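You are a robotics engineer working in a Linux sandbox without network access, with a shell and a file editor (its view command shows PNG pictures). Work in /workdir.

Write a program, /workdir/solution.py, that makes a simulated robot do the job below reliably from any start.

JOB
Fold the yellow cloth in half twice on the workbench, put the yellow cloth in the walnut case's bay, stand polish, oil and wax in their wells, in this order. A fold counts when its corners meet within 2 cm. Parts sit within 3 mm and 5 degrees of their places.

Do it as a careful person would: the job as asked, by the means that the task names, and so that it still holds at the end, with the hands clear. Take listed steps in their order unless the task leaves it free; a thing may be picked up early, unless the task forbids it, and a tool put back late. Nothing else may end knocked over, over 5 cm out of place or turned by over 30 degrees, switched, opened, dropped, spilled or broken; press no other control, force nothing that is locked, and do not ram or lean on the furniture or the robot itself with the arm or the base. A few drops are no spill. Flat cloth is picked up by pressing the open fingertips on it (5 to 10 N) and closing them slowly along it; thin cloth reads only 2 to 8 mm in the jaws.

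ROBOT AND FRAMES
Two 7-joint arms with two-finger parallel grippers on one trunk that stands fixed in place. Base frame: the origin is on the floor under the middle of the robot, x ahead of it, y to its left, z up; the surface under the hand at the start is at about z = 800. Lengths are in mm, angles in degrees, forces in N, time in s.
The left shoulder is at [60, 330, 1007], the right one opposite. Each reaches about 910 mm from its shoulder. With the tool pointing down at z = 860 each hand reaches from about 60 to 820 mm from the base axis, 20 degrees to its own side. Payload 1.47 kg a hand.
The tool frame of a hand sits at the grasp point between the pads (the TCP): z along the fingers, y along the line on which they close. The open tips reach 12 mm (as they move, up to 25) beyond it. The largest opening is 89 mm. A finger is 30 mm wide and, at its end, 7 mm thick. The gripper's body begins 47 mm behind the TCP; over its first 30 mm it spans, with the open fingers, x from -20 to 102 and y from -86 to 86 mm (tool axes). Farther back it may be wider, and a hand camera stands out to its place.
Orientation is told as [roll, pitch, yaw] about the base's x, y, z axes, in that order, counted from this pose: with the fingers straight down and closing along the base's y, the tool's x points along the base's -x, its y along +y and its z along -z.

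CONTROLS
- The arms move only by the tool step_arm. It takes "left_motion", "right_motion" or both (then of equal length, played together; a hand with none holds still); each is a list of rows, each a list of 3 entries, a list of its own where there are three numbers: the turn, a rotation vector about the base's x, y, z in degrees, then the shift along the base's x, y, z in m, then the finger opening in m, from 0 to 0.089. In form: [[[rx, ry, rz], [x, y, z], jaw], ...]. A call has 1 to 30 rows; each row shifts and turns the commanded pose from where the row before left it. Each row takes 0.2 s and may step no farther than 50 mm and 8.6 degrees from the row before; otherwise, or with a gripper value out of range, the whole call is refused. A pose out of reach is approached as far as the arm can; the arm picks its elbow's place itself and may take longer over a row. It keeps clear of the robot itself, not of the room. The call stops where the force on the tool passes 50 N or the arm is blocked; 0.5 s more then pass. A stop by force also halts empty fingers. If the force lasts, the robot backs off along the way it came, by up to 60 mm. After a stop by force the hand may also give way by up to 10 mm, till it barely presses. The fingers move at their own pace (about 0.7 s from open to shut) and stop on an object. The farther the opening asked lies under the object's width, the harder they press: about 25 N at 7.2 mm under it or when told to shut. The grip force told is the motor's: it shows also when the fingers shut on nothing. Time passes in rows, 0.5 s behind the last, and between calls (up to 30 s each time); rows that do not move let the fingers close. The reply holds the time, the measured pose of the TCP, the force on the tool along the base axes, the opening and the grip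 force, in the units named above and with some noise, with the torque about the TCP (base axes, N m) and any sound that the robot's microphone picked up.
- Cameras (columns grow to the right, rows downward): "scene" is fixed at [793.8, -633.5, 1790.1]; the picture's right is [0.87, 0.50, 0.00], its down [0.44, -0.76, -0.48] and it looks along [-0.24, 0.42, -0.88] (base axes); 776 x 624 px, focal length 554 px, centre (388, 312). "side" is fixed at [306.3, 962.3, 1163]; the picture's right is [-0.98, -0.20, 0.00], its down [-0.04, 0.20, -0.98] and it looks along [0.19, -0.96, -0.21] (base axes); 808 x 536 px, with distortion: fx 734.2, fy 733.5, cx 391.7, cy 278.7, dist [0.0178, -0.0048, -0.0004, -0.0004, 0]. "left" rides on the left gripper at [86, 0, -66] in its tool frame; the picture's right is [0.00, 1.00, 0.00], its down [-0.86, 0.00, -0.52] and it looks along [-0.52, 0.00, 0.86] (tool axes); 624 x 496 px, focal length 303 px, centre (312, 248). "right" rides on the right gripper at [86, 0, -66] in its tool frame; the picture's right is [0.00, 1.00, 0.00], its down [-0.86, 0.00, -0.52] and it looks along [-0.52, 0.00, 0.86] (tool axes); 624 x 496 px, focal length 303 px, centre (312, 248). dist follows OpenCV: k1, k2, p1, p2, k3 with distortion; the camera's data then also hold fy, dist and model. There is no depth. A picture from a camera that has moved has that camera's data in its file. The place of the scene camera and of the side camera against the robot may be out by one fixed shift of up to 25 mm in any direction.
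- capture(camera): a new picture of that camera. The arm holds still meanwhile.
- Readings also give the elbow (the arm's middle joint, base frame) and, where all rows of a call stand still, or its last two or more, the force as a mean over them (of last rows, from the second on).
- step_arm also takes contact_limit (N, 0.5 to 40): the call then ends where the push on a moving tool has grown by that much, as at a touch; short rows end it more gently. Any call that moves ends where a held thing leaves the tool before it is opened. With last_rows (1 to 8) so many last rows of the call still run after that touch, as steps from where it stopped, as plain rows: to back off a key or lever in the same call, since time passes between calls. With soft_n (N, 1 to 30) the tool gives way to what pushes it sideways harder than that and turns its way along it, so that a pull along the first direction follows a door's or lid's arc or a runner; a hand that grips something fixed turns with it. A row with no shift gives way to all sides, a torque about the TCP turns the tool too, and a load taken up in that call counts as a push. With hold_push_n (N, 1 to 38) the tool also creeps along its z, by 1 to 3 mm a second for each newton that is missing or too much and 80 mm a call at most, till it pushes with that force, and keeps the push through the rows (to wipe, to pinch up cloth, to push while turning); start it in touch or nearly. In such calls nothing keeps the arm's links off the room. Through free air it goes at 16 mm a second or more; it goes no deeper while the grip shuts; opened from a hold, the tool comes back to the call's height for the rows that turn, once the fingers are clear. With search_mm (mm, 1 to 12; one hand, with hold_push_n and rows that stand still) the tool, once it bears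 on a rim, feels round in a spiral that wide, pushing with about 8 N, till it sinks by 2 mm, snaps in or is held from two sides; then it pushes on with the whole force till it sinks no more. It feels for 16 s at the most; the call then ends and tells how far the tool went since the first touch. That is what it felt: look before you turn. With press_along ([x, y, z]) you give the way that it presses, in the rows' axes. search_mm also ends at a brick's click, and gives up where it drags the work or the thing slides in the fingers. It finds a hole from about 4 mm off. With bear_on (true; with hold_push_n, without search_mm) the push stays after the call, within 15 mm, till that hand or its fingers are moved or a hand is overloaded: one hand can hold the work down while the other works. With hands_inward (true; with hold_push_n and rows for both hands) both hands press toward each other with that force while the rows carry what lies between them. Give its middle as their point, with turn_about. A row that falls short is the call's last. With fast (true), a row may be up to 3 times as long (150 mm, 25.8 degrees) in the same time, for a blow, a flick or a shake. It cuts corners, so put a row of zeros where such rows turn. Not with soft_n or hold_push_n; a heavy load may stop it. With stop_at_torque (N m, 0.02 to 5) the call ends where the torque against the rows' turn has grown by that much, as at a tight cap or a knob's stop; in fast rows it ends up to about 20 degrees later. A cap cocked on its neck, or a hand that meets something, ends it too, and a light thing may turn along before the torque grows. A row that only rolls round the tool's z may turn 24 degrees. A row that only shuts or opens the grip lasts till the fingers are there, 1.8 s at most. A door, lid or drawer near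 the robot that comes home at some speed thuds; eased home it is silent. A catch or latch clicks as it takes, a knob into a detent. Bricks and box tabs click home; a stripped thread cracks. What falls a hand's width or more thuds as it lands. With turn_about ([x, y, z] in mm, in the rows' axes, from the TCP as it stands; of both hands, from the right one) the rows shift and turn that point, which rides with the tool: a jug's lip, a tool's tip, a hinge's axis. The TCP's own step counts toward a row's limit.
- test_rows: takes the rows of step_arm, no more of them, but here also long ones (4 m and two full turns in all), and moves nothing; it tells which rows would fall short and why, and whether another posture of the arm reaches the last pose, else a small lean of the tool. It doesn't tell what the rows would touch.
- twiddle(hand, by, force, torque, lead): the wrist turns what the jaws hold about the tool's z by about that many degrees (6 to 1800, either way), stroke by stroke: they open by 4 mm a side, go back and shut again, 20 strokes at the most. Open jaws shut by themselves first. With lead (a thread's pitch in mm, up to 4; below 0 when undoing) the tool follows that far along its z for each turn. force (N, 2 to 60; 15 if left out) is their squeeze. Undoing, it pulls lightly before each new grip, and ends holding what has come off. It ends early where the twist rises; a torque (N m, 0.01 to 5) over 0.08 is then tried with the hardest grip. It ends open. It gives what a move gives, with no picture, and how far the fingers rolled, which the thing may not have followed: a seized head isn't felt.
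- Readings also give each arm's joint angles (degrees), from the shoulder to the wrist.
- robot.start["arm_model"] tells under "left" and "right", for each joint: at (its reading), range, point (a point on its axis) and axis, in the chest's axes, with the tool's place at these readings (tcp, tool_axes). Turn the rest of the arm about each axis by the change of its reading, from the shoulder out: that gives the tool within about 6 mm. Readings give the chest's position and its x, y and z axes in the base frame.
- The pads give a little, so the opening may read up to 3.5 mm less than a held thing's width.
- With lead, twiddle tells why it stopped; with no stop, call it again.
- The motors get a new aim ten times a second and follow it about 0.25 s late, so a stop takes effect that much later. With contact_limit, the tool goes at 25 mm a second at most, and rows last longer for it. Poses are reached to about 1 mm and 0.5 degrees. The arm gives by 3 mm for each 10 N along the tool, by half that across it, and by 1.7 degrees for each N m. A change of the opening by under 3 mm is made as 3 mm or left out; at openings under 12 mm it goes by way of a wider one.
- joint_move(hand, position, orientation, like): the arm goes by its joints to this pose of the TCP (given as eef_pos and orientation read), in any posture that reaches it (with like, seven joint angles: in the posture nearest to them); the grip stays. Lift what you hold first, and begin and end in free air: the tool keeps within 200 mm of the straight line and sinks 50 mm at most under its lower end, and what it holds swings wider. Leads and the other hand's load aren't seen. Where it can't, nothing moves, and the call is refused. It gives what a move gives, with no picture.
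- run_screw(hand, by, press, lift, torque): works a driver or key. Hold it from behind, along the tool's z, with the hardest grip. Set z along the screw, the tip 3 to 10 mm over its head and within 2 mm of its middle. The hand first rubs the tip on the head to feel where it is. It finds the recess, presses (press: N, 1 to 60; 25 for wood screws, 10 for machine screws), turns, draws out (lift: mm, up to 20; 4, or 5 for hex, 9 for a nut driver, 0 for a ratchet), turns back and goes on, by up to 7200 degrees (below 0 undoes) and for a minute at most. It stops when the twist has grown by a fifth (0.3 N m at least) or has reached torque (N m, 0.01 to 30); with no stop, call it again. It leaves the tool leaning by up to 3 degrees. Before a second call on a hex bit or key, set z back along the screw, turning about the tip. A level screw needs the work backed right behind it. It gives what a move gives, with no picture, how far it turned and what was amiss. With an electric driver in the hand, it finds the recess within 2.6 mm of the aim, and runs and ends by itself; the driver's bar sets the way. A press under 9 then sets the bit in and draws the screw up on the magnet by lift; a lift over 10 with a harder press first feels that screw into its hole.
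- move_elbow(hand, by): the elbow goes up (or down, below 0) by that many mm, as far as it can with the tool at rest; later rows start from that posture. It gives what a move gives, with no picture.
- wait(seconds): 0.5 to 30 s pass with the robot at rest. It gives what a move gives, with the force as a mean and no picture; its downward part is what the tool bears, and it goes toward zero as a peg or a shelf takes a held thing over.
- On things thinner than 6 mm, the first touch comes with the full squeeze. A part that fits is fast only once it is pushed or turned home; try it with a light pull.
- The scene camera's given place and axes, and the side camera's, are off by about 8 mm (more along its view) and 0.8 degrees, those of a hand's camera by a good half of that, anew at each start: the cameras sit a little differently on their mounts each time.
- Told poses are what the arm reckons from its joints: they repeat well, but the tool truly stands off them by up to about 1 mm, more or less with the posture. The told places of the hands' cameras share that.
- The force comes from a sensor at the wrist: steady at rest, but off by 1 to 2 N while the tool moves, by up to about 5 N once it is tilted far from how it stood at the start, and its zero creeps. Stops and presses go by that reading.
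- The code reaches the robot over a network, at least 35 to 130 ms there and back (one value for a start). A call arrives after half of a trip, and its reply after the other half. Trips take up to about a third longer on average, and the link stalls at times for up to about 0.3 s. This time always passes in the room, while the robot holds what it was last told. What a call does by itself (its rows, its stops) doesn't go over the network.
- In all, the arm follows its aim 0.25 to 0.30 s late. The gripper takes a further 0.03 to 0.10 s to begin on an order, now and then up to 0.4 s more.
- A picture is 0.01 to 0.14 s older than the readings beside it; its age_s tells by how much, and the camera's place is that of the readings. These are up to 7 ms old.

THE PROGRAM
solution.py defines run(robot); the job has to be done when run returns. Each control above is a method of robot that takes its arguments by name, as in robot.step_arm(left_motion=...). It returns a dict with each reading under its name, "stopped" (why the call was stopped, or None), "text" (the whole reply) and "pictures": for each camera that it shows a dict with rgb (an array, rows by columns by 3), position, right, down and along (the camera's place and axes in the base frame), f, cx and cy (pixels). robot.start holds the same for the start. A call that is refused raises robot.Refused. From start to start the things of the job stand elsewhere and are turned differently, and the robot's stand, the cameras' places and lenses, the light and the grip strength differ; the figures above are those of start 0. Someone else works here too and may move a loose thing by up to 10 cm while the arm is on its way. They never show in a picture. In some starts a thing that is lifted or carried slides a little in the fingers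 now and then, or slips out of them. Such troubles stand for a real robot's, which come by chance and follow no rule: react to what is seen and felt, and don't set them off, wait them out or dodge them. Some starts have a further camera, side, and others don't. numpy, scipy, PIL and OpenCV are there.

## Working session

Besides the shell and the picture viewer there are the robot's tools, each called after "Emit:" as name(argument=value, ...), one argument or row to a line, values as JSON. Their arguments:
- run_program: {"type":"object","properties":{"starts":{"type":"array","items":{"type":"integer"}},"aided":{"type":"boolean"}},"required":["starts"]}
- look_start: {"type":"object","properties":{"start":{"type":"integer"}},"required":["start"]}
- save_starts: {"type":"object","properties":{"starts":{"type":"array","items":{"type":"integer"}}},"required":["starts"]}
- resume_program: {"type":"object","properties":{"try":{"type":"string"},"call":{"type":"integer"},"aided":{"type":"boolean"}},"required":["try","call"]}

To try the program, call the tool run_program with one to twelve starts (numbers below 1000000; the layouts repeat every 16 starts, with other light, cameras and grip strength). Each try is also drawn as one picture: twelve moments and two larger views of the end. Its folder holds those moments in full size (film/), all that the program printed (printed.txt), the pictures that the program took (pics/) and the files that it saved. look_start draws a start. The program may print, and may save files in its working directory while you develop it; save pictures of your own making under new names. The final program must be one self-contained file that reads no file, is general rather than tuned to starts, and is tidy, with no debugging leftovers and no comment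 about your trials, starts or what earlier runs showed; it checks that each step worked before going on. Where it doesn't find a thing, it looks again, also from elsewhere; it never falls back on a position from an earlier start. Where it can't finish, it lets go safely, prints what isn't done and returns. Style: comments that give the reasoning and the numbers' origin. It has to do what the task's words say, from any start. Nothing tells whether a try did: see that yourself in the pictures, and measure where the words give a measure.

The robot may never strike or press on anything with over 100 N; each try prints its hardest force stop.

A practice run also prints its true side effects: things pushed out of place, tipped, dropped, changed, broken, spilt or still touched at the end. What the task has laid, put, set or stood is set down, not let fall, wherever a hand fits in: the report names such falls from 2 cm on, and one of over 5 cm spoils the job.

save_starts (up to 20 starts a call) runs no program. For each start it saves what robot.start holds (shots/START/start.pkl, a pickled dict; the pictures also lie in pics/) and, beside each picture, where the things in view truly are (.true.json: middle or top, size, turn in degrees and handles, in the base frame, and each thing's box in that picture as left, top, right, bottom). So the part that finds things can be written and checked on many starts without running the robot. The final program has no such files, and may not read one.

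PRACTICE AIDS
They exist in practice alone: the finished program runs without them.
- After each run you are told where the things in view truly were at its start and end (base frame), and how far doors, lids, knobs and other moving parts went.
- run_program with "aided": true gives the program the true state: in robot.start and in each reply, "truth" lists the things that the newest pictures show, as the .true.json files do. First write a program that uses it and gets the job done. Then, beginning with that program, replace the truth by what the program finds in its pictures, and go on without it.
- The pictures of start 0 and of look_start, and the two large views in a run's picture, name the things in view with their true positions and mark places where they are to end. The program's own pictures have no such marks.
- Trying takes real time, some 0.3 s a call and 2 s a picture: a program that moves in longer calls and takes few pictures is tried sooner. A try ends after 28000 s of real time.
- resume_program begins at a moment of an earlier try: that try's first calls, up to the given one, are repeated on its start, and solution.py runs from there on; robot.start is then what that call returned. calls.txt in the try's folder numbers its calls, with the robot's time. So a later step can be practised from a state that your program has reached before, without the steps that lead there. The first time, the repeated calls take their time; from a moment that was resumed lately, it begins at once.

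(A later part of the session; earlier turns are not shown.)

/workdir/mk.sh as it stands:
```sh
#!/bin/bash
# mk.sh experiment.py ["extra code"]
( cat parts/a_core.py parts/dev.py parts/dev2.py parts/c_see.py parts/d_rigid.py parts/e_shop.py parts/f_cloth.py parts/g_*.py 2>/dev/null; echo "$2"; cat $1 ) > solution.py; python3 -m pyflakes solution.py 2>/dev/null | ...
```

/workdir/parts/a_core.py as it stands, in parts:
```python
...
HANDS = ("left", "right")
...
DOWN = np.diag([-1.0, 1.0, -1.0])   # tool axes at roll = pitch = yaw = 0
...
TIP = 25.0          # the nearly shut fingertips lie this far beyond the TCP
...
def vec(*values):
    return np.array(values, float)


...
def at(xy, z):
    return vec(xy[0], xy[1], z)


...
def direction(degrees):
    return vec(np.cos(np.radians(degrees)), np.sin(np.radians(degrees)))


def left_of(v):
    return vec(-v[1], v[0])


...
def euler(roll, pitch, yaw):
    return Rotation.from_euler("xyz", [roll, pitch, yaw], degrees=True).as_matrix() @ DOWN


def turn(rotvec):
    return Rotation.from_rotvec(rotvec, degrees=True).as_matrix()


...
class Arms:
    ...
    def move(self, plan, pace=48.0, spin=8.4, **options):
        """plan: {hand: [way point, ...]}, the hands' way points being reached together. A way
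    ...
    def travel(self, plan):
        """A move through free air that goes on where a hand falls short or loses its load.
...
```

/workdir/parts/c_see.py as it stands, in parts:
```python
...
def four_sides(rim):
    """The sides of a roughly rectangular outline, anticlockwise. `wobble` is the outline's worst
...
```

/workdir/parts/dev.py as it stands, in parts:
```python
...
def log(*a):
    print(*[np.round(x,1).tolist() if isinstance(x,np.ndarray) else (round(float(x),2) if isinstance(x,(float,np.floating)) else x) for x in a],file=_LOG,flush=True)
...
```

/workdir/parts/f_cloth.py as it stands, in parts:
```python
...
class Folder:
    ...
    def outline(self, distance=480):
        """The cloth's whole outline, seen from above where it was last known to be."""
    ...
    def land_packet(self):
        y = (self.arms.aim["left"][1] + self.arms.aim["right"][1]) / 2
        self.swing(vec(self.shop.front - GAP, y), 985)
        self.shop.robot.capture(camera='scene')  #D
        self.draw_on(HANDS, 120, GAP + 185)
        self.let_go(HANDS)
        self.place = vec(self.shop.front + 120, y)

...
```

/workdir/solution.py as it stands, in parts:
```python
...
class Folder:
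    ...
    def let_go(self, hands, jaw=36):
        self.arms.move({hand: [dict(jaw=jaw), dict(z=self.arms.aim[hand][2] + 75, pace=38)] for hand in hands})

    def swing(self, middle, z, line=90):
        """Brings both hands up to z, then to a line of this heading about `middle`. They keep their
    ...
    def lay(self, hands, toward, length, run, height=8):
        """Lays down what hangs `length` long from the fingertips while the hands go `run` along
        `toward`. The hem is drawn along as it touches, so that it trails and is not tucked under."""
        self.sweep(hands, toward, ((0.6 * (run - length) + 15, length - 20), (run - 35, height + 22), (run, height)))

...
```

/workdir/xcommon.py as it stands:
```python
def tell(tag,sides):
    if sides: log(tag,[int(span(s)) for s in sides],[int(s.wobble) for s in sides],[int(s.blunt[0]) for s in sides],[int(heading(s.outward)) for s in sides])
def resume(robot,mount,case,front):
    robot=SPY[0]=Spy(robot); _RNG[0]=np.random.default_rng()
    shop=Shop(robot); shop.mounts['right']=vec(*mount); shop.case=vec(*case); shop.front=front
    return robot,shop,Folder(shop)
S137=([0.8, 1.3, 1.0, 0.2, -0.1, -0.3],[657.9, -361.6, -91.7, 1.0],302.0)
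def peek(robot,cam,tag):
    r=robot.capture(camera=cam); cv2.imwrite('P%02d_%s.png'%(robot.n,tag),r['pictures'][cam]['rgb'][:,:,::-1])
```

```bash
cd /workdir && cat parts/c_see.py parts/d_rigid.py parts/e_shop.py parts/dev.py parts/dev2.py
```

```text
def mask_of(condition, close=0, clean=0):
    mask = condition.astype(np.uint8)
    for size, operation in ((close, cv2.MORPH_CLOSE), (clean, cv2.MORPH_OPEN)):
        if size:
            mask = cv2.morphologyEx(mask, operation, cv2.getStructuringElement(cv2.MORPH_ELLIPSE, (size, size)))
    return mask


def outlines(grid, mask):
    """The outlines of a mask's patches in the base frame, largest first."""
    found = cv2.findContours(mask, cv2.RETR_EXTERNAL, cv2.CHAIN_APPROX_NONE)[0]
    return [grid.places(c[:, 0]) for c in sorted(found, key=cv2.contourArea, reverse=True)]


def area(outline):
    return cv2.contourArea(outline.astype(np.float32))


def rectangle(outline):
    """Middle, direction of the long side, length and width of the tightest rectangle."""
    middle, (length, width), angle = cv2.minAreaRect(outline.astype(np.float32))
    if length < width:
        length, width, angle = width, length, angle + 90
    return vec(*middle), direction(angle), length, width


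def log_colours(view):
    return np.log(cv2.GaussianBlur(view.rgb.astype(np.float32), (0, 0), 0.8) + 4)


def woody(view):
    """Pixels of bare bench or cardboard: bright, and far redder than blue, unlike the floor."""
    red, _, blue = np.moveaxis(log_colours(view), 2, 0)
    return (red - blue > 0.38) & (red > np.percentile(red, 75) - 0.75)


def front_edge(view):
    """The x of the bench's front edge in a view from above that looks back at the robot."""
    grid = Grid((330, view.origin[1]), (260, 110), 2.0)
    wood = grid.draw(view, BENCH, woody(view).astype(np.float32)).mean(1)
    return float(grid.top[0] - grid.step * np.argmax(np.cumsum(wood - 0.4)))


def yellowness(view):
    """By this index the cloth lies about 0.7 above wood and 0.5 above cardboard, whatever the
    brightness; taking off the wood's value removes the camera's colour cast. Green things score
    high too, but are far less red than wood, while the cloth is just as red."""
    red, green, blue = np.moveaxis(log_colours(view), 2, 0)
    yellow, wood = 3 * green - 2 * red - blue, woody(view)
    if not wood.any():
        return np.zeros_like(yellow)
    plausible = (green > np.log(30)) & (red - green > np.median((red - green)[wood]) - 0.17)
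    return np.where(plausible, yellow - np.percentile(yellow[wood], 30), 0).astype(np.float32)


def cloth_outline(view, centre, z=BENCH + 3):
    """The outline of the yellow cloth near `centre`, and whether all of it is in view."""
    grid = Grid(centre, 420)
    found = outlines(grid, mask_of(grid.draw(view, z, yellowness(view)) > 0.39, close=7, clean=3))
    if not found or area(found[0]) < 5000:
        return None, False
    cells = grid.cells(found[0]).round().astype(int)
    seen = grid.draw(view, z, view.clear())[cells[:, 1], cells[:, 0]]
    return found[0], bool(seen.all() and 0 < cells.min() and cells.max() < grid.shape[0] - 1)


def evenly(outline):
    """The outline anticlockwise, smoothed, with a point at each millimetre."""
    if cv2.contourArea(outline.astype(np.float32), oriented=True) < 0:
        outline = outline[::-1]
    smooth = gaussian_filter1d(outline, 1.5, axis=0, mode="wrap")
    closed = np.vstack([smooth, smooth[:1]])
    run = np.r_[0, np.cumsum(np.linalg.norm(np.diff(closed, axis=0), axis=1))]
    return np.stack([np.interp(np.arange(int(run[-1])), run, closed[:, k]) for k in (0, 1)], 1)


def line_through(points):
    """A point and the direction (from first to last) of the best line, and its worst miss."""
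    dx, dy, x, y = cv2.fitLine(points.astype(np.float32), cv2.DIST_L1, 0, 0.01, 0.01).ravel()
    along = vec(dx, dy) * (1 if (points[-1] - points[0]) @ vec(dx, dy) > 0 else -1)
    return vec(x, y), along, float(np.abs((points - vec(x, y)) @ left_of(along)).max())


def crossing(a, b):
    turned = a[1] @ left_of(b[1])
    return a[0] + a[1] * ((b[0] - a[0]) @ left_of(b[1])) / (turned if abs(turned) > 1e-3 else 1e-3)


Tip = namedtuple("Tip", "index place inward angle square")


def tips(rim):
    """Where an even outline juts out. `square` (0 to 1) tells how much a tip looks like one of
    the cloth's own corners: a sharp right angle between two straight hems."""
    count = len(rim)
    before, after = np.roll(rim, 24, 0) - rim, np.roll(rim, -24, 0) - rim
    opening = np.degrees(np.arctan2(after[:, 0] * before[:, 1] - after[:, 1] * before[:, 0],
                                    np.sum(after * before, 1))) % 360
    found = []
    for i in np.flatnonzero((opening == minimum_filter1d(opening, 45, mode="wrap")) & (opening < 145)):
        arms = [line_through(rim[(i + sign * np.arange(6, 42)) % count]) for sign in (1, -1)]
        angle = np.degrees(np.arccos(np.clip(arms[0][1] @ arms[1][1], -1, 1)))
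        blunt = np.linalg.norm(crossing(*arms) - rim[i])
        square = np.exp(-((angle - 90) / 16) ** 2 - (max(arms[0][2], arms[1][2]) / 4.5) ** 2
                        - (max(blunt - 2.5, 0) / 5) ** 2)
        found.append(Tip(i, rim[i], unit(unit(before[i]) + unit(after[i])), angle, square))
    return found


def bulge(rim, a, b):
    """How far the outline strays from the chord on its way from tip a to tip b."""
    stretch_of_rim = rim[(a.index + np.arange((b.index - a.index) % len(rim) + 1)) % len(rim)]
    return float(np.abs((stretch_of_rim - a.place) @ left_of(unit(b.place - a.place))).max())


Side = namedtuple("Side", "start end outward wobble blunt")


def four_sides(rim):
    """The sides of a roughly rectangular outline, anticlockwise. `wobble` is the outline's worst
    miss of a side's middle part; `blunt` is how far it stays off the corners at both ends."""
    middle, along, length, width = rectangle(rim)
    lines = []
    for k in range(4):
        outward = direction(heading(along) + 90 * k)
        depth, span = ((length, width), (width, length))[k % 2]
        ahead, aside = (rim - middle) @ outward, (rim - middle) @ left_of(outward)
        chosen = np.flatnonzero((ahead > depth / 4) & (np.abs(aside) < 0.36 * span))
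        if len(chosen) < 10:
            return None
        lines.append(line_through(rim[chosen[np.argsort(aside[chosen])]]))
    corners = [crossing(lines[k - 1], lines[k]) for k in range(4)]
    blunt = [np.linalg.norm(rim - corner, axis=1).min() for corner in corners]
    return [Side(corners[k], corners[(k + 1) % 4], -left_of(lines[k][1]), lines[k][2],
                 (blunt[k], blunt[(k + 1) % 4])) for k in range(4)]


def circle(diameter, middle=(0.0, 0.0)):
    """An edge model: rows of x, y and the normal that points from dark to bright."""
    normals = direction(np.linspace(0, 360, int(1.5 * diameter), endpoint=False)).T
    return np.c_[middle + normals * diameter / 2, normals]


def box(size, middle=(0.0, 0.0)):
    sides = []
    for normal in (vec(1, 0), vec(0, 1), vec(-1, 0), vec(0, -1)):
        half = abs(left_of(normal) @ size) / 2 - 10       # short of the rounded corners
        points = middle + normal * size / 2 + np.outer(np.arange(-half, half, 3.0), left_of(normal))
        sides.append(np.c_[points, np.tile(normal, (len(points), 1))])
    return np.vstack(sides)


def placed(model, pose):
    """An edge model, or a bare point, at the pose x, y, angle, scale."""
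    spin = np.array([direction(pose[2]), direction(pose[2] + 90)])
    if np.ndim(model) == 1:
        return pose[3] * np.asarray(model) @ spin + pose[:2]
    return np.c_[pose[3] * model[:, :2] @ spin + pose[:2], model[:, 2:] @ spin]


def levelled(image):
    return (image / np.percentile(np.abs(image), 75)).astype(np.float32)


def search(view, image, z, model, near, reach, step, angles, scales):
    """The pose within reach of `near` at which the image's edges agree best with the model's."""
    half = int(max(scales) * np.linalg.norm(model[:, :2], axis=1).max() / step) + 2
    grid = Grid(near, reach + half * step, step)
    drawn = cv2.GaussianBlur(grid.draw(view, z, levelled(image)), (0, 0), 1.0)
    slope = -np.dstack(np.gradient(drawn))                # the grid's rows and columns run against x and y
    slope *= (grid.draw(view, z, view.clear()) / (np.linalg.norm(slope, axis=2) + 0.03))[..., None]
    best = []
    for angle, scale in itertools.product(angles, scales):
        turned = placed(model, vec(0, 0, angle, scale))
        kernel = np.zeros((2 * half + 1, 2 * half + 1, 2), np.float32)
        np.add.at(kernel, tuple((half - turned[:, :2] / step).round().astype(int).T), turned[:, 2:])
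        _, score, _, cell = cv2.minMaxLoc(cv2.matchTemplate(slope, kernel, cv2.TM_CCORR))
        best.append((score, *grid.places(np.add(cell, half)), angle, scale))
    return vec(*max(best)[1:])


Fit = namedtuple("Fit", "pose share model pixels")


def fit_edges(view, image, z, model, near, reach, step=1.0, angles=(0.0,), scales=(1.0,)):
    """Finds a model in the plane z and draws it onto the steepest rises within 3 mm. The fit
    holds the share of the model in view that then lies on an edge, those rows, and their pixels."""
    pose = search(view, image, z, model, near, reach, step, angles, scales)
    image, offsets, clear = levelled(image), np.linspace(-3, 3, 61), view.clear()
    for _ in range(3):
        edge = placed(model, pose)
        points = edge[:, None, :2] + edge[:, None, 2:] * offsets[:, None]
        pixels = view.pixels(np.dstack([points, np.full(points.shape[:2], z)])).astype(np.float32)
        rise = gaussian_filter1d(cv2.remap(image, pixels, None, cv2.INTER_CUBIC), 6, 1, order=1)
        steepest = (np.arange(len(edge)), rise.argmax(1))
        seen = cv2.remap(clear, pixels, None, cv2.INTER_NEAREST).all(1)
        found = seen & (rise.max(1) > 0.0012)

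        def misses(new, start=pose):
            return np.r_[found * np.sum((points[steepest] - placed(model, new)[:, :2]) * edge[:, 2:], 1),
                         (new - start) * vec(0.1, 0.1, 0.3, 10 if len(scales) > 1 else 1e4)]

        pose = least_squares(misses, pose, loss="cauchy", f_scale=0.5, x_scale=vec(1, 1, 1, 0.01)).x
    found &= np.abs(misses(pose)[:-4]) < 1.0
    return Fit(pose, found.sum() / max(seen.sum(), len(model) / 4), model[found], pixels[steepest][found])


def fit_case(view, near, reach, angles, scales=(1.0,)):
    """The case's outer rim, bay and wells are all darker inside. Red less blue tells walnut from
    cardboard in shadow too; red alone gives the sharper edges."""
    rim = box(CASE)
    inner = np.vstack([box(BAY, BAY_MIDDLE)] + [circle(part.well, part.seat) for part in PARTS])
    warmth = view.rgb @ vec(1, 0, -1)
    pose = search(view, warmth, CASE_TOP, np.vstack([rim, inner]), near, reach, 2.0, angles, scales)
    # Where the camera sees an outer wall, the wall's foot and not its rim stands out.
    edge = placed(rim, pose)
    model = np.vstack([rim[np.sum((view.origin[:2] - edge[:, :2]) * edge[:, 2:], 1) < 10], inner])
    pose = search(view, warmth, CASE_TOP, model, pose, 14, 1.0, pose[2] + np.arange(-2, 3), scales)
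    return fit_edges(view, view.rgb[..., 0], CASE_TOP, model, pose, 2, 1.0, pose[2:3], scales)


def calibrate(views, fits):
    """Shift and turn of a hand camera on its mount (camera axes) with which all its views show
    the case in one place and at its true size; also that place."""
    # The mount is off by about 5 mm (more along the view) and half a degree.
    spread = vec(5, 5, 10, 0.5, 0.5, 0.5)

    def misses(guess):
        gaps = []
        for view, fit in zip(views, fits):
            edge = placed(fit.model, vec(*guess[6:], 1))
            seen = View(view.picture, guess[:6]).on_plane(fit.pixels, CASE_TOP)
            gaps.append(np.sum((seen - edge[:, :2]) * edge[:, 2:], 1))
        return np.r_[np.concatenate(gaps) / 0.5, 3 * guess[:6] / spread]

    best = least_squares(misses, np.r_[np.zeros(6), fits[-1].pose[:3]], loss="soft_l1", x_scale="jac").x
    return best[:6], vec(*best[6:], 1)


class Unfinished(Exception):
    """A step could not be done; the message tells which."""


def eye(hand, target, distance, yaw=180.0):
    """The way point from which a hand's camera looks at `target` from as nearly straight above
    as the arm reaches. The part of its picture that the fingers leave free is centred 17 degrees
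    off the tool's axis."""
    out = unit((target - SHOULDER[hand])[:2])
    for tilt in range(0, 61, 3):
        axes = turn(vec(out[1], -out[0], 0) * tilt) @ euler(0, 17, yaw)
        p = target - axes @ (CAMERA + distance * vec(-np.sin(np.radians(17)), 0, np.cos(np.radians(17))))
        if stretch(hand, p, axes) < 625:
            break
    roll, pitch, turned = Rotation.from_matrix(axes @ DOWN).as_euler("xyz", degrees=True)
    return dict(p=p, roll=roll, pitch=pitch, yaw=yaw + wrap(turned - yaw), jaw=OPEN)


class Shop:
    """The arms, the hand cameras, and what they have found out about the bench and the case."""

    def __init__(self, robot):
        self.robot, self.arms = robot, Arms(robot)
        self.mounts = {hand: np.zeros(6) for hand in HANDS}
        self.case = self.front = None

    def view(self, hand):
        return View(self.robot.capture(camera=hand)["pictures"][hand], self.mounts[hand])

    def aside(self, hand, y):
        """A way point that keeps a hand out of the other one's way while that works at y."""
        y = max(y + 330, 200) if hand == "left" else np.clip(y - 450, -450, -200)
        return dict(p=vec(330, y, 1080), roll=0, pitch=0, yaw=self.arms.yaw_for(hand, (330, y), 0, 1))

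    def look(self, hand, target, distance, yaw=180.0):
        other = HANDS[hand == "left"]
        plan = {hand: [eye(hand, target, distance, yaw)], other: [self.aside(other, target[1])]}
        self.arms.travel(plan)
        return self.view(hand)

    def overview(self):
        """A view of the whole case and the parts beside it. It also brings the case's place up to
        date: the case is loose, and may creep or be moved."""
        for distance in (350, 440, 440):
            view = self.look("right", at(placed((70, 0), self.case), CASE_TOP), distance)
            fit = fit_case(view, self.case, 120, self.case[2] + np.arange(-24, 25, 2))
            log('  case', fit.share, fit.pose)  #D
            moved = np.linalg.norm(fit.pose[:2] - self.case[:2])
            if fit.share > 0.55:
                self.case = vec(*fit.pose[:3], 1)
                if moved < 30:
                    break
        return view

    def survey(self):
        """Finds the case, calibrates the right camera on it, and finds the bench's front edge."""
        # The right hand first comes in toward the trunk, clear of the machines on the bench.
        x, y, z = self.arms.position("right")
        self.arms.travel({"right": [dict(p=vec(min(x, 330), y, max(z, 1080)))]})
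        # Until it is calibrated, the camera may see the case up to 4 % too large or too small.
        scales = (0.96, 1.0, 1.04)
        for y in (-220, -380, 0, 200):
            view = self.look("right", vec(560, y, CASE_TOP), 430)
            fit = fit_case(view, (600, y), 230, np.arange(-120, -59, 3), scales)
            if fit.share > 0.5:
                break
        else:
            raise Unfinished("the walnut case was not found")
        # Other yaws tell the mount's offsets from the case's place, other heights its tilt, and
        # other standpoints its roll.
        views, fits, pose = [view], [fit], fit.pose
        for spot, distance, yaw in (((-30, -50), 300, 90), ((-30, 50), 300, 270), ((60, 0), 260, 180)):
            view = self.look("right", at(placed(spot, pose), CASE_TOP), distance, yaw)
            fit = fit_case(view, pose, 110, pose[2] + np.arange(-6, 7, 2), scales)
            if fit.share > 0.7 and np.linalg.norm(fit.pose[:2] - pose[:2]) < 20:
                views.append(view)
                fits.append(fit)
        self.mounts["right"], self.case = calibrate(views, fits)
        self.front = front_edge(View(views[0].picture, self.mounts["right"]))
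        log('survey', len(views), self.mounts['right'], self.case, self.front, [round(f.share, 2) for f in fits])  #D

import time as _time
_LOG=open('log.txt','w')
def log(*a):
    print(*[np.round(x,1).tolist() if isinstance(x,np.ndarray) else (round(float(x),2) if isinstance(x,(float,np.floating)) else x) for x in a],file=_LOG,flush=True)
class Spy:
    def __init__(s,r):
        s.r=r; s.start=r.start; s.Refused=r.Refused; s.T={}; s.n=0; s.note(r.start)
    def note(s,r):
        for x in r.get('truth',[]) or []: s.T[x['name']]=x
    def corners(s): return np.array(s.T['yellow cloth']['own_corners'])
    def __getattr__(s,name):
        f=getattr(s.r,name)
        def call(**kw):
            t=_time.time(); l=f(**kw); s.n+=1; s.note(l)
            if name=='capture':
                c=[x for x in l.get('truth',[]) or [] if x['name']=='yellow cloth']
                log('#%d cap'%s.n,kw['camera'],*([np.array(c[0]['own_corners']).astype(int).tolist(),c[0]['lies_open'],c[0]['top_z']] if c else []))
            elif 'time' in l:
                hs=[h for h in HANDS if h+'_motion' in kw or kw.get('hand')==h] or HANDS
                extra=[x[:150] for x in l['text'].split('\n') if not x.startswith(('left','right','time','chest','stopped'))]
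                log('#%d t=%.1f(%.0fs)'%(s.n,l['time'],_time.time()-t),*['%s%s %s F%s w%.1f g%.0f|'%(h[0],l[h+'_eef_pos'],[int(round(v)) for v in l[h+'_orientation']],l[h+'_force'],l[h+'_gripper_width'],l[h+'_grasp_force']) for h in hs],(l['stopped'] or '')[:90],*extra)
            return l
        return call
_SHOTS=[0]; SPY=[None]
def shot(view,found,z=803):
    G=Grid(rectangle(found)[0],215); im=G.draw(view,z)[:,:,::-1].copy()
    try:
        C=SPY[0].corners()
        for i,q in enumerate(C): cv2.putText(im,str(i),tuple(G.cells(q).astype(int)+[3,-3]),0,0.6,(255,0,0),2); cv2.circle(im,tuple(G.cells(q).astype(int)),2,(255,0,0),-1)
        log('  dist',*['%d%d:%d'%(i,j,np.linalg.norm(C[i]-C[j])) for i in range(4) for j in range(i) if np.linalg.norm(C[i]-C[j])<110])
    except KeyError: pass
    cv2.putText(im,'#%d'%SPY[0].n,(5,425),0,0.7,(255,255,255),2)
    cv2.imwrite('L%02d.png'%_SHOTS[0],im); _SHOTS[0]+=1
def variants(robot,**options):
    import zlib
    rng=np.random.default_rng(zlib.crc32(robot.start['pictures']['scene']['rgb'].tobytes()))
    _RNG[0]=rng; V.update({k:v[rng.integers(len(v))] for k,v in options.items()}); log("V",V)
V={}

def redraw(**options):
    V.update({k:v[_RNG[0].integers(len(v))] for k,v in options.items()})
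_RNG=[None]
```

```bash
cd /workdir && cat parts/g_parts.py; echo ------; cat x3.py; echo -----; cat x4.py; echo -----; cat xcommon.py; echo ----; cat pk.py; cat an4.py
```

```text
def likeness(view, colour):
    """How well each pixel matches a colour, given as the logarithms of red, red over green and
    red over blue, each less the wood's: this takes out the light and the camera's colour cast."""
    red, green, blue = np.moveaxis(log_colours(view), 2, 0)
    own = np.dstack([red, red - green, red - blue])
    own -= np.median(own[woody(view)], 0)
    return np.exp(-np.sum(((own - colour) / (0.8, 0.25, 0.45)) ** 2, 2)).astype(np.float32)


def fit_cap(view, part, foot, near, reach):
    """The bottles' black caps are darker than all round them. The tin's bare lid mirrors the
    room: it is bluer than the cardboard, or darker."""
    red, _, blue = np.moveaxis(view.rgb.astype(float), 2, 0)
    images = (-blue, red - blue) if part.name == "wax" else (view.rgb[..., :2].max(2),)
    return max((fit_edges(view, image, foot + part.height, circle(part.cap), near, reach, 0.5,
                          scales=(0.94, 1.0, 1.06)) for image in images), key=lambda fit: fit.share)


def on_case(places, case, size=CASE, middle=(0.0, 0.0)):
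    """Which places lie within a rectangle of the case's own frame."""
    own = (places - case[:2]) @ np.array([direction(case[2]), direction(case[2] + 90)]).T
    return np.all(np.abs(own - middle) < size / 2, -1)


def find_part(view, part, foot, near, reach, case):
    """Where a part stands: the patch of its colour that has a cap of the right size on top."""
    grid = Grid(near, reach, 2.0)
    score = grid.draw(view, foot + part.shoulder, likeness(view, part.colour) * view.clear())
    score = cv2.GaussianBlur(score, (0, 0), part.width / 3 / grid.step)
    score *= on_case(grid.all_places(), case, CASE + 30) == (foot > CARDBOARD)
    for _ in range(4):
        _, best, _, cell = cv2.minMaxLoc(score)
        if best < 0.04:
            break
        fit = fit_cap(view, part, foot, grid.places(cell), 14)
        log('  find', part.name, best, fit.share, fit.pose)  #D
        if fit.share > 0.65:
            return fit.pose[:2]
        cv2.circle(score, cell, int(25 / grid.step), 0, -1)
    return None


class Stower:
    """Stands the bottles and the tin in their wells, with the right hand."""

    def __init__(self, shop):
        self.shop, self.arms = shop, shop.arms
        self.others = {}        # where the other parts stand, and how high they reach

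    def go(self, *points):
        return self.arms.travel({"right": list(points)})

    def foot(self, place):
        """The height of what a part at this place stands on."""
        case = self.shop.case
        if on_case(place, case, BAY, BAY_MIDDLE) or any(np.linalg.norm(place - placed(part.seat, case)) < 4
                                                        for part in PARTS):
            return CASE_FLOOR
        return CASE_TOP if on_case(place, case) else CARDBOARD

    def find(self, view, part, foot, near, reach):
        return find_part(view, part, foot, near, reach, self.shop.case)

    def locate(self, part, view):
        """Finds the part in the overview, or from further standpoints, and then from right above."""
        for spot in (None, (200, 0), (150, -130), (150, 110), (-40, 0)):
            target = placed(spot or (130, 0), self.shop.case)
            if spot:
                view = self.shop.look("right", at(target, CASE_TOP), 380)
            seen = {other: self.find(view, other, CARDBOARD, target, 190) for other in PARTS[PARTS.index(part):]}
            self.others.update({other: (place, self.foot(place) + other.height)
                                for other, place in seen.items() if place is not None})
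            place = seen[part] if seen[part] is not None else self.find(view, part, CASE_TOP, target, 190)
            if place is not None:
                # From straight above, the cap's side is hidden and its height does not matter.
                foot = self.foot(place)
                place = self.find(self.shop.look("right", at(place, foot + part.height), 210), part, foot, place, 40)
            if place is not None:
                self.others.pop(part, None)
                return place
        raise Unfinished(f"the {part.name} was not found")

    def roomy_yaw(self, part, place, z):
        """The yaw nearest to 180 at which the fingers and the gripper's body stay 8 mm off the
        other parts and, where they reach that low, off the case."""
        rim = placed(box(CASE), self.shop.case)[:, :2]
        things = [(rim, CASE_TOP)] + [(circle(other.width, spot)[:, :2], top)
                                      for other, (spot, top) in self.others.items()]
        # Each: its middle along the tool's x, its half sizes, and how far it reaches below the TCP.
        shapes = ((0, (15, part.width / 2 + 20), TIP), (41, (61, 86), -47))

        def room(yaw):
            axes = np.array([direction(yaw + 180), direction(yaw + 90)]).T
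            return min([8] + [np.max(np.abs((points - place) @ axes - (middle, 0)) - half, 1).min()
                              for points, top in things for middle, half, below in shapes if top > z - below])

        return max((180, 210, 150, 240, 120, 270, 90), key=room)

    def holds(self, part):
        return abs(self.arms.width("right") - part.width + 1.5) < 4

    def pick(self, part, place):
        """Takes the part from above. Tells whether it is in the jaws."""
        arms, foot = self.arms, self.foot(place)
        z = foot + part.grip
        over = dict(roll=0, pitch=0, yaw=self.roomy_yaw(part, place, z), jaw=part.width + 22)
        if not self.go(dict(over, p=at(place, 990)), dict(z=foot + part.height + TIP + 8, pace=30)):
            return False
        # A last look from close by: someone may have moved it while the hand was on its way.
        fit = fit_cap(self.shop.view("right"), part, foot, place, 8)
        log('  close', fit.share, fit.pose, place)  #D
        if fit.share < 0.5:
            return False
        if np.linalg.norm(fit.pose[:2] - place) > 3:
            place = fit.pose[:2]
            self.go(dict(p=at(place, arms.aim["right"][2])))
        if arms.move({"right": [dict(z=z, pace=5)]}, contact_limit=4):
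            return False
        arms.move({"right": [dict(jaw=part.width - 9), dict(rows=2)]})
        return self.holds(part)

    def insert(self, part, feel):
        """Carries the part low over the case and sets it down in its well by touch. With `feel`
        it feels round for the well if it meets the rim."""
        arms, well = self.arms, placed(part.seat, self.shop.case)
        rim, floor = CASE_TOP + part.grip, CASE_FLOOR + part.grip
        # From above its well the part would hide it, so the last look is taken from 65 mm aside.
        beside = well + direction(self.shop.case[2]) * 65
        self.go(dict(z=rim + 8, pace=20), dict(p=at(beside, rim + 8), yaw=180, pace=25), dict(rows=2))
        view = self.shop.view("right")
        fit = fit_edges(view, view.rgb[..., 0], CASE_TOP, circle(part.well), well, 5, 0.5)
        log('  well', fit.share, fit.pose[:2] - well)  #D
        if fit.share < 0.7:
            return False
        self.go(dict(p=at((well + fit.pose[:2]) / 2, rim + 8), pace=25), dict(rows=1))
        if not self.holds(part):
            return False
        arms.move({"right": [dict(z=floor - 6, pace=3)]}, contact_limit=4)
        if feel and arms.position("right")[2] > floor + 8:
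            arms.move({"right": [dict(rows=4)]}, hold_push_n=6, search_mm=6)
        return arms.position("right")[2] < floor + 8

    def put_back(self, part, place):
        self.go(dict(z=CASE_TOP + part.grip + 12, pace=20), dict(p=at(place, CASE_TOP + part.grip + 12), pace=25))
        self.arms.move({"right": [dict(z=BENCH + part.grip - 4, pace=4)]}, contact_limit=4)

    def release(self, part):
        self.arms.move({"right": [dict(jaw=part.width + 14), dict(rows=1)]})
        self.go(dict(z=self.arms.aim["right"][2] + part.height - part.grip + TIP + 10, pace=25), dict(z=990))

    def seated(self, part, view):
        """Whether the part's cap is seen over its well. The well leaves it 1.3 mm of play."""
        well = placed(part.seat, self.shop.case)
        place = self.find(view, part, CASE_FLOOR, well, 30)
        log('  seated', part.name, place is not None and place - well)  #D
        return place is not None and np.linalg.norm(place - well) < 5

    def stand_all(self):
        view = self.shop.overview()
        for part in PARTS:
            log('PART', part.name)  #D
            for attempt in range(7):
                place = self.locate(part, view)
                picked = self.pick(part, place)
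                inserted = picked and self.insert(part, feel=attempt > 0)
                if picked and not inserted and self.holds(part):
                    self.put_back(part, place)
                self.release(part)
                view = self.shop.overview()
                if inserted and self.seated(part, view):
                    break
            else:
                raise Unfinished(f"the {part.name} does not stand in its well")
            self.others[part] = (placed(part.seat, self.shop.case), CASE_FLOOR + part.height)
------
def tell(tag,sides):
    if sides: log(tag,[int(span(s)) for s in sides],[int(s.wobble) for s in sides],[int(s.blunt[0]) for s in sides],[int(heading(s.outward)) for s in sides])
def run(robot):
    robot=SPY[0]=Spy(robot)
    variants(robot,until=[430])
    shop=Shop(robot); shop.survey(); f=Folder(shop)
    try:
      while True:
        sides=f.spread()
        if not f.fold_once(sides): continue
        log('FOLD1'); sides=four_sides(f.outline(380)); tell('seen1',sides)
        ok=f.fold_again(sides)
        if not ok:
            sides=four_sides(f.outline(380)); tell('seen1',sides); ok=f.fold_again(sides)
        if not ok: continue
        log('FOLD2'); sides=four_sides(f.outline(320)); tell('seen2',sides)
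        if f.arms.now['time']<270: log('AGAIN'); continue
        if f.stow(sides):
            log('STOWED'); v=shop.look('right',at(f.place,812),300); shot(v,np.array([f.place+d for d in ((50,50),(-50,50),(-50,-50),(50,-50))]),816)
        break
    except Exception as e:
        import traceback; log('unfinished',traceback.format_exc())
-----
def run(robot):
    robot,shop,f=resume(robot,*S137); arms=f.arms
    f.place=vec(490,50); sides=four_sides(f.outline())
    f.fold_once(sides); log('FOLD1'); sides=four_sides(f.outline(380)); tell('seen1',sides)
    free,spine=(max(sides,key=lambda side:sign*side.outward[1]) for sign in (1,-1))
    R=(spine.start+spine.end)/2-spine.outward*20; L=(free.start+free.end)/2-free.outward*14
    line=heading(L-R); log('M2',L,R)
    arms.travel({'left':[dict(p=at(L+vec(0,200),950),roll=0,pitch=0,yaw=270,jaw=89)]})
    arms.travel({'right':[dict(p=at(R,890),roll=0,pitch=0,yaw=line,jaw=89)],'left':[dict(p=at(L+vec(0,130),850),roll=0,pitch=-20,yaw=270,jaw=89)]})
    arms.move({'right':[dict(z=832,pace=28)]}); arms.move({'right':[dict(rows=6)]},hold_push_n=6); arms.move({'right':[dict(jaw=0,rows=2)]},hold_push_n=6)
    peek(robot,'left','closed'); peek(robot,'scene','closed')
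    for z in (845,865,890):
        arms.move({'right':[dict(z=z,pace=10)]}); peek(robot,'left','z%d'%z)
-----
def tell(tag,sides):
    if sides: log(tag,[int(span(s)) for s in sides],[int(s.wobble) for s in sides],[int(s.blunt[0]) for s in sides],[int(heading(s.outward)) for s in sides])
def resume(robot,mount,case,front):
    robot=SPY[0]=Spy(robot); _RNG[0]=np.random.default_rng()
    shop=Shop(robot); shop.mounts['right']=vec(*mount); shop.case=vec(*case); shop.front=front
    return robot,shop,Folder(shop)
S137=([0.8, 1.3, 1.0, 0.2, -0.1, -0.3],[657.9, -361.6, -91.7, 1.0],302.0)
def peek(robot,cam,tag):
    r=robot.capture(camera=cam); cv2.imwrite('P%02d_%s.png'%(robot.n,tag),r['pictures'][cam]['rgb'][:,:,::-1])
----
import sys,glob,cv2,mont,os
fs=[]
for d in sys.argv[3:]: fs+=sorted(glob.glob(f'runs/{d}*/P*.png'))
mont.mont([cv2.imread(f) for f in fs],int(sys.argv[1]),'v/a.png',float(sys.argv[2]),[os.path.basename(f)[:-4] for f in fs])
import sys,glob,re,ast,numpy as np
run=sys.argv[1]
def desc(l):
    C=np.array(ast.literal_eval(re.search(r'\[\[.*\]\]',l).group(0)))
    P=sorted((np.linalg.norm(C[a]-C[b]),a,b) for a in range(4) for b in range(a))
    if P[0][0]>120: s='sides %s'%([int(np.linalg.norm(C[k]-C[k-1])) for k in range(4)])
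    elif P[-1][0]>200:
        a,b=P[0][1:]; c,e=[k for k in range(4) if k not in (a,b)]
        s=' | '.join('%d%d %s z%d,%d'%(a,b,(C[a]-C[b])[:2].tolist(),C[a,2]-800,C[b,2]-800) for a,b in sorted(((a,b),(c,e)),key=lambda p:-C[p[0],1]))
    else: s='max %d %s'%(P[-1][0],(C-[*C.mean(0)[:2].round(),800]).astype(int).tolist())
    return s.replace(', ',',')
for d in sorted(glob.glob(f'runs/{run}_*')):
    if len(sys.argv)>2 and d.split('start')[1] not in sys.argv[2:]: continue
    L=open(d+'/log.txt').read().split('\n'); print('==',d[5:]); line=''; cap=None; want=False; prev=''
    for l in L:
        if ' cap ' in l and '[[' in l:
            cap=l
            if want: line+=' '+l.split()[2][0]+':'+desc(l)
        elif l.startswith('flat?') and not want: line+=' %d'%(100*float(l.split()[1]))
        elif l.startswith('ROUND'): a=l.split(); line+=' '+('H' if a[1]=='True' else 'T')+a[2]; want=False
        elif l.startswith('LAY'): line+='+' if '-' not in l else '-'
        elif l.startswith('HANG'): line+=' hang'
        elif l.startswith('SMOOTHING'): line+=' s'
        elif l.startswith('TUG'): line+=' tug'
        elif l.startswith('AGAIN'): print(line); line=''; want=False
        elif l.startswith(('M1','M2','C2','CARRY','FOLD','STOWED','FIX')):
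            if l.startswith(('M1','M2','C2','CARRY','FIX')):
                print(line); line='  '+re.sub(r'\{.*\}',lambda m:str({k:v for k,v in ast.literal_eval(m.group(0)).items() if k not in ('until','back')}).replace("'","").replace(' ',''),l)[:70]; prev=l
                if l.startswith('M1'): line+=' '+desc(cap)
            want=True
        elif l.startswith('seen'): line+='\n      '+l.replace(', ',',')
        elif l.startswith(('unfin','Unfin')): line+=' UNF'
        m=re.findall(r' w([\d.]+) g(\d+)',l)
        if m and prev and float(m[-1][0])<12 and re.search(r', 84[0-4]\.\d\]',l): line+=' w'+'/'.join(a for a,g in m); prev=''
    print(line)
```

```bash
cd /workdir && cat > x4.py <<'E'
def run(robot):
    robot,shop,f=resume(robot,*S137); arms=f.arms
    R=arms.aim['right'][:2].copy(); line=arms.aim['right'][5]; u=direction(line)
    L=R+u*104
    # left leans 12 degrees away
    axes=turn(at(left_of(u),0)*12)@euler(0,0,line+180)
    log('tool z',axes[:,2])
    roll,pitch,_=Rotation.from_matrix(axes@DOWN).as_euler('xyz',degrees=True)
    p=at(L,802)-TIP*axes[:,2]
    arms.travel({'left':[dict(p=p+vec(0,0,75)+at(u*40,0),roll=roll,pitch=pitch,yaw=line+180,jaw=70),dict(p=p+vec(0,0,60))]}); peek(robot,'left','above')
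    arms.move({'left':[dict(p=p+vec(0,0,3),pace=15)]}); peek(robot,'left','down')
    arms.move({'left':[dict(jaw=0,rows=2)]}); peek(robot,'left','shut')
    arms.move({h:[dict(z=900,pace=20)] for h in HANDS}); peek(robot,'left','up'); 
    f.land_packet()
    log('FOLD2'); sides=four_sides(f.outline(320)); tell('seen2',sides)
E
./mk.sh x4.py "$(cat xcommon.py)"; tail -22 runs/021_start137/log.txt | cut -c1-260
```

```text
#8 t=183.5(20s) l[604.3, 160.4, 985.4] [0, 0, 180] F[-0.3, 0.2, 0.0] w2.5 g6| r[349.8, 160.4, 986.2] [0, 0, 180] F[0.0, 0.1, 0.5] w2.2 g11| 
#9 t=187.1(15s) l[604.3, -59.0, 833.4] [0, 0, 180] F[0.0, 0.4, 0.1] w2.5 g6| r[349.2, -59.9, 834.8] [0, 0, 180] F[-0.3, 0.3, 1.7] w2.2 g12| 
#10 t=189.6(7s) l[604.6, -59.9, 907.8] [0, 0, 180] F[-0.2, 0.3, 0.0] w36.4 g0| r[349.7, -59.6, 909.2] [0, 0, 180] F[0.0, 0.1, 0.3] w36.0 g0| 
FOLD1
#11 t=192.6(3s) l[330.8, 330.8, 1079.3] [0, 0, 180] F[-0.1, 0.0, 0.1] w36.4 g0| r[414.0, 0.9, 1093.2] [0, 17, 180] F[-0.5, 0.9, 0.5] w88.9 g0| 
#12 cap right [[324, 60, 803], [331, 72, 806], [626, 73, 805], [620, 70, 804]] 0.5 818.0
  dist 10:14 32:6
seen1 [146, 301, 141, 294] [1, 1, 0, 1] [0, 4, 6, 0] [0, 91, -177, -90]
M2 [476.3, 59.9] [479.6, -50.0]
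#13 t=196.0(4s) l[478.0, 260.3, 949.8] [0, 0, -90] F[0.0, 0.2, 0.2] w88.9 g0| 
#14 t=199.0(4s) l[477.5, 189.8, 849.2] [0, -20, -90] F[-0.2, 0.2, 0.1] w88.9 g0| r[480.3, -49.1, 891.0] [0, 0, 92] F[0.3, 0.5, 0.9] w88.9 g0| 
#15 t=200.4(3s) r[480.0, -48.3, 833.1] [0, 0, 92] F[0.0, 0.1, 0.4] w88.9 g0| 
#16 t=202.3(6s) r[480.2, -48.9, 819.2] [0, 0, 92] F[0.1, 0.2, 0.4] w88.9 g0| 
#17 t=205.7(20s) r[481.3, -48.2, 826.3] [0, 0, 92] F[0.3, 0.4, 5.9] w7.6 g20| 
#18 cap left [[337, 32, 804], [347, 39, 805], [609, 46, 805], [605, 48, 804]] 0.41 829.0
#19 cap scene [[337, 32, 804], [347, 39, 805], [609, 46, 805], [605, 48, 804]] 0.41 829.0
#20 t=207.2(7s) r[480.0, -48.5, 845.6] [0, 0, 92] F[0.0, 0.2, 0.2] w6.8 g16| 
#21 cap left [[332, 33, 805], [345, 40, 805], [606, 44, 805], [603, 46, 804]] 0.41 849.0
#22 t=208.4(6s) r[480.0, -48.1, 865.7] [0, 0, 92] F[-0.1, 0.4, 0.2] w6.8 g16| 
#23 cap left [[337, 29, 805], [350, 36, 804], [600, 42, 805], [597, 43, 804]] 0.39 870.0
#24 t=209.8(6s) r[480.1, -48.7, 890.5] [0, 0, 92] F[-0.3, 0.3, 0.2] w6.8 g16| 
#25 cap left [[347, 22, 806], [362, 29, 804], [582, 38, 805], [581, 39, 804]] 0.34 894.0
```

Emit:
resume_program(
  try="021_start137",
  call=98,
  aided=true,
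)

```text
start 137: the program ran to its end; ended at 232 s after 14 calls; force stops 0; side effects: none; picture: runs/022_start137/film.png
truly, at the start (base frame, mm): yellow cloth middle [680.0, 196.0, 823.0], its own corners [[731.0, 216.0, 801.0], [656.0, 312.0, 801.0], [735.0, 246.0, 824.0], [640.0, 72.0, 805.0]], 21% lying open; workbench top [560.0, -130.0, 802.0], turned -90.0 degrees; walnut case's bay top [659.0, -322.0, 812.0], turned -92.0 degrees; walnut case middle [657.0, -362.0, 818.0], turned -92.0 degrees; guitar polish bottle middle [724.0, -559.0, 854.0], turned -88.0 degrees; fretboard oil bottle middle [649.0, -557.0, 846.0], turned -85.0 degrees; fret wax tin middle [574.0, -555.0, 822.0], turned -92.0 degrees; left bench drawer middle [522.0, 100.0, 678.0], slid to 0.0 (shut 0.0, open 340.0); black neck bolt middle [841.0, -28.0, 840.0], turned -100.0 degrees
truly, at the end (base frame, mm): yellow cloth middle [445.0, 1.0, 809.0], its own corners [[344.0, 66.0, 806.0], [374.0, 60.0, 802.0], [447.0, 86.0, 801.0], [378.0, 32.0, 801.0]], 27% lying open; workbench top [560.0, -130.0, 802.0], turned -90.0 degrees; walnut case's bay top [659.0, -322.0, 812.0], turned -92.0 degrees; walnut case middle [657.0, -362.0, 818.0], turned -92.0 degrees; guitar polish bottle middle [724.0, -559.0, 854.0], turned -88.0 degrees; fretboard oil bottle middle [649.0, -557.0, 846.0], turned -85.0 degrees; fret wax tin middle [574.0, -555.0, 822.0], turned -92.0 degrees; vise jaw middle [308.0, 480.0, 858.0], slid to 80.0 (shut 0.0, open 90.0); vise handle middle [221.0, 480.0, 840.0], turned to 7200.0 degrees (shut 0.0, open 8100.0); left bench drawer middle [522.0, 100.0, 678.0], slid to 0.0 (shut 0.0, open 340.0)
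truly, parts that move: left bench drawer slides from 0 (shut) to 340 (open) mm: 0 at the start, 0 to 0 on the way, 0 at the end; vise jaw slides from 0 (shut) to 90 (open) mm: 80 at the start, 80 to 80 on the way, 80 at the end; vise handle turns from 0 (shut) to 8100 (open) degrees: 7200 at the start, 7200 to 7200 on the way, 7200 at the end
```

```bash
cd /workdir && cut -c1-220 runs/022_start137/log.txt; python3 pk.py 4 0.6 022
```

```text
tool z [0.0, -0.2, -1.0]
#1 t=210.2(6s) l[475.9, 61.3, 886.2] [0, -12, -88] F[-0.1, 0.2, 0.1] w69.8 g0| 
#2 cap left [[337, 29, 805], [350, 36, 804], [600, 42, 805], [597, 43, 804]] 0.39 869.0
#3 t=211.8(7s) l[476.4, 61.1, 829.9] [0, -12, -88] F[-0.4, 0.3, 0.2] w69.8 g0| 
#4 cap left [[337, 29, 805], [350, 36, 804], [600, 42, 805], [597, 43, 804]] 0.39 869.0
#5 t=218.4(34s) l[476.4, 61.2, 830.1] [0, -12, -88] F[-0.2, -0.1, 0.7] w3.2 g12| 
#6 cap left [[347, 36, 806], [376, 48, 804], [580, 57, 805], [580, 55, 804]] 0.36 869.0
#7 t=220.4(12s) l[476.4, 61.5, 900.1] [0, -12, -88] F[-0.2, 0.0, -0.2] w3.2 g11| r[479.9, -48.0, 899.2] [0, 0, 92] F[0.0, 0.3, 0.4] w6.5 g16| 
#8 cap left [[379, 57, 805], [413, 63, 805], [518, 80, 801], [514, 74, 801]] 0.25 915.0
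#9 t=223.1(15s) l[271.5, 61.3, 985.2] [0, -12, -90] F[-0.1, 0.1, -0.2] w3.2 g11| r[272.1, -48.5, 984.8] [0, 0, 90] F[-0.1, 0.4, 0.0] w6.5 g16| 
#10 cap scene [[245, 61, 828], [236, 51, 863], [294, 67, 871], [268, 55, 855]] 0.11 1000.0
#11 t=226.9(27s) l[487.1, 61.1, 833.2] [0, -12, -90] F[-0.2, 0.1, 0.9] w3.2 g11| r[487.5, -48.2, 833.7] [0, 0, 90] F[-0.8, -0.1, 4.1] w7.6 g20| 
#12 t=228.6(8s) l[487.2, 61.5, 908.3] [0, -12, -90] F[-0.2, 0.3, 0.3] w36.4 g0| r[486.2, -48.8, 907.2] [0, 0, 90] F[-0.2, 0.2, 0.2] w35.6 g0| 
FOLD2
#13 t=231.6(3s) l[329.2, 336.3, 1079.6] [0, 0, -90] F[0.2, 0.2, 0.1] w36.4 g0| r[359.6, 6.4, 1030.5] [0, 17, 180] F[-0.3, 1.2, 0.3] w88.9 g0| 
#14 cap right [[344, 66, 806], [374, 60, 802], [447, 86, 801], [378, 32, 801]] 0.27 836.0
  dist 10:30 20:105 21:77 30:48 31:28 32:87
seen2 [140, 179, 136, 158] [13, 14, 1, 4] [3, 16, 2, 8] [-4, 92, -175, -88]
```

View /workdir/v/a.png

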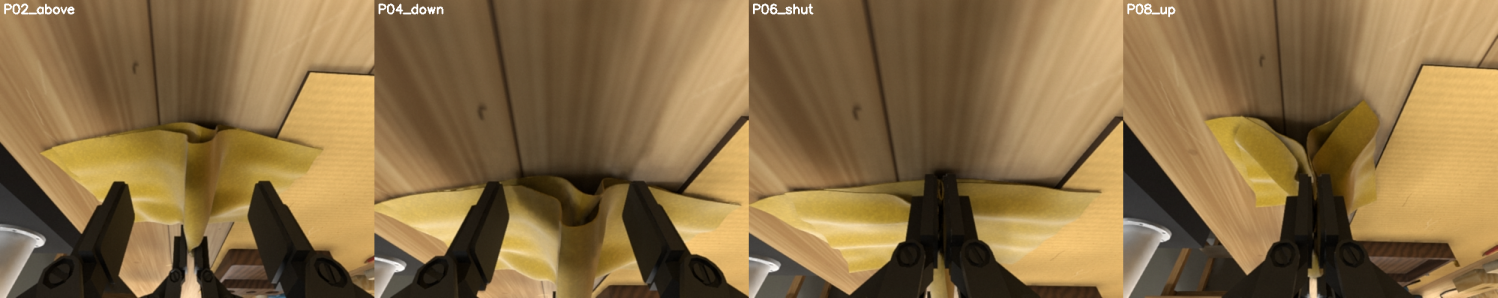

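```bash
cd /workdir && python3 pk.py 2 1.1 022
```

```text
(no output)
```

View /workdir/v/a.png

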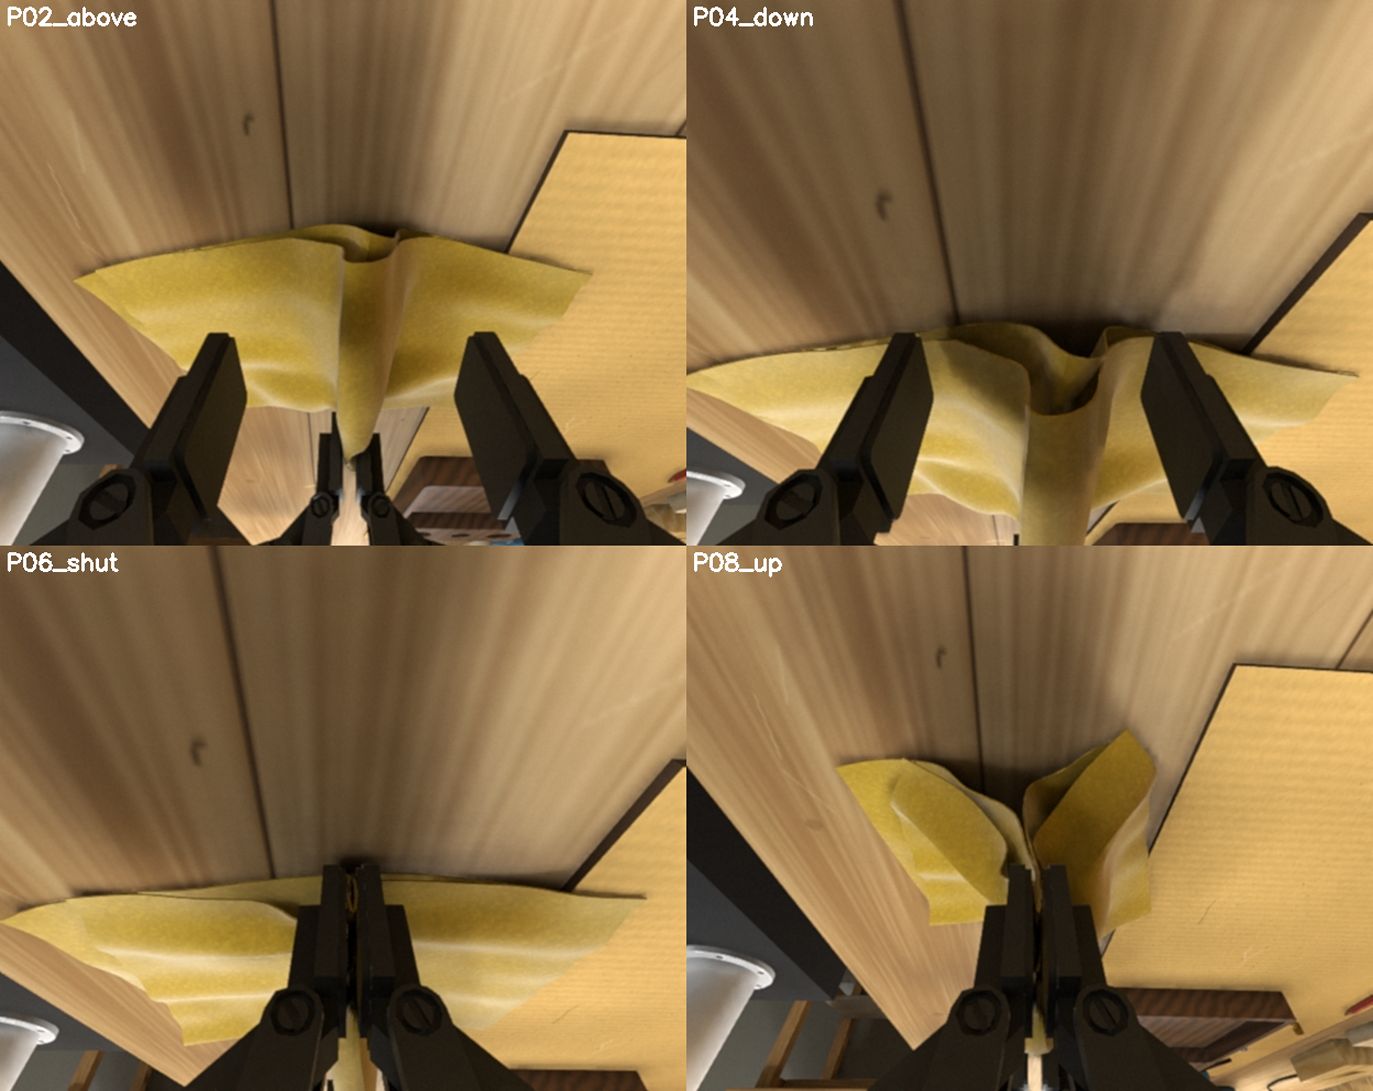

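```bash
cd /workdir && cat > x4.py <<'E'
def run(robot):
    robot,shop,f=resume(robot,*S137); arms=f.arms
    R=arms.aim['right'][:2].copy(); line=arms.aim['right'][5]; u=direction(line)
    arms.move({'right':[dict(z=LIFT,pace=10)]})
    L=R+u*OUT
    axes=turn(at(left_of(u),0)*LEAN)@euler(0,0,line+180)
    roll,pitch,_=Rotation.from_matrix(axes@DOWN).as_euler('xyz',degrees=True)
    p=at(L,TIPZ)-TIP*axes[:,2]
    arms.travel({'left':[dict(p=p+vec(0,0,75)+at(u*40,0),roll=roll,pitch=pitch,yaw=line+180,jaw=70),dict(p=p+vec(0,0,60))]})
    arms.move({'left':[dict(p=p,pace=15)]}); peek(robot,'left','down')
    arms.move({'left':[dict(jaw=0,rows=2)]}); peek(robot,'left','shut')
    arms.move({h:[dict(z=960,pace=20)] for h in HANDS}); peek(robot,'left','up'); 
    f.swing(vec(shop.front+20,0),985); f.lay(HANDS,vec(1,0),115,200); f.let_go(HANDS); f.place=vec(shop.front+160,0)
    log('FOLD2'); sides=four_sides(f.outline(320)); tell('seen2',sides)
E
cat > sh.sh <<'E'
#!/bin/bash
grep -hE "cap |seen|w[0-9]\.[0-9] g|Trace|Error" runs/$1*/log.txt | sed -E 's/ F\[[^]]*\]//g; s/, /,/g; s/\([0-9]+s\)//' | cut -c1-170
E
chmod +x sh.sh
./mk.sh x4.py "$(cat xcommon.py); LIFT,OUT,LEAN,TIPZ=895,100,15,818"; sed -i 's/^\(    r=robot.capture(camera=cam).*\); LIFT,OUT,LEAN,TIPZ=\(.*\)$/\1\nLIFT,OUT,LEAN,TIPZ=\2/' solution.py; grep -n "^LIFT" solution.py
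```

```text
1189:LIFT,OUT,LEAN,TIPZ=895,100,15,818
```

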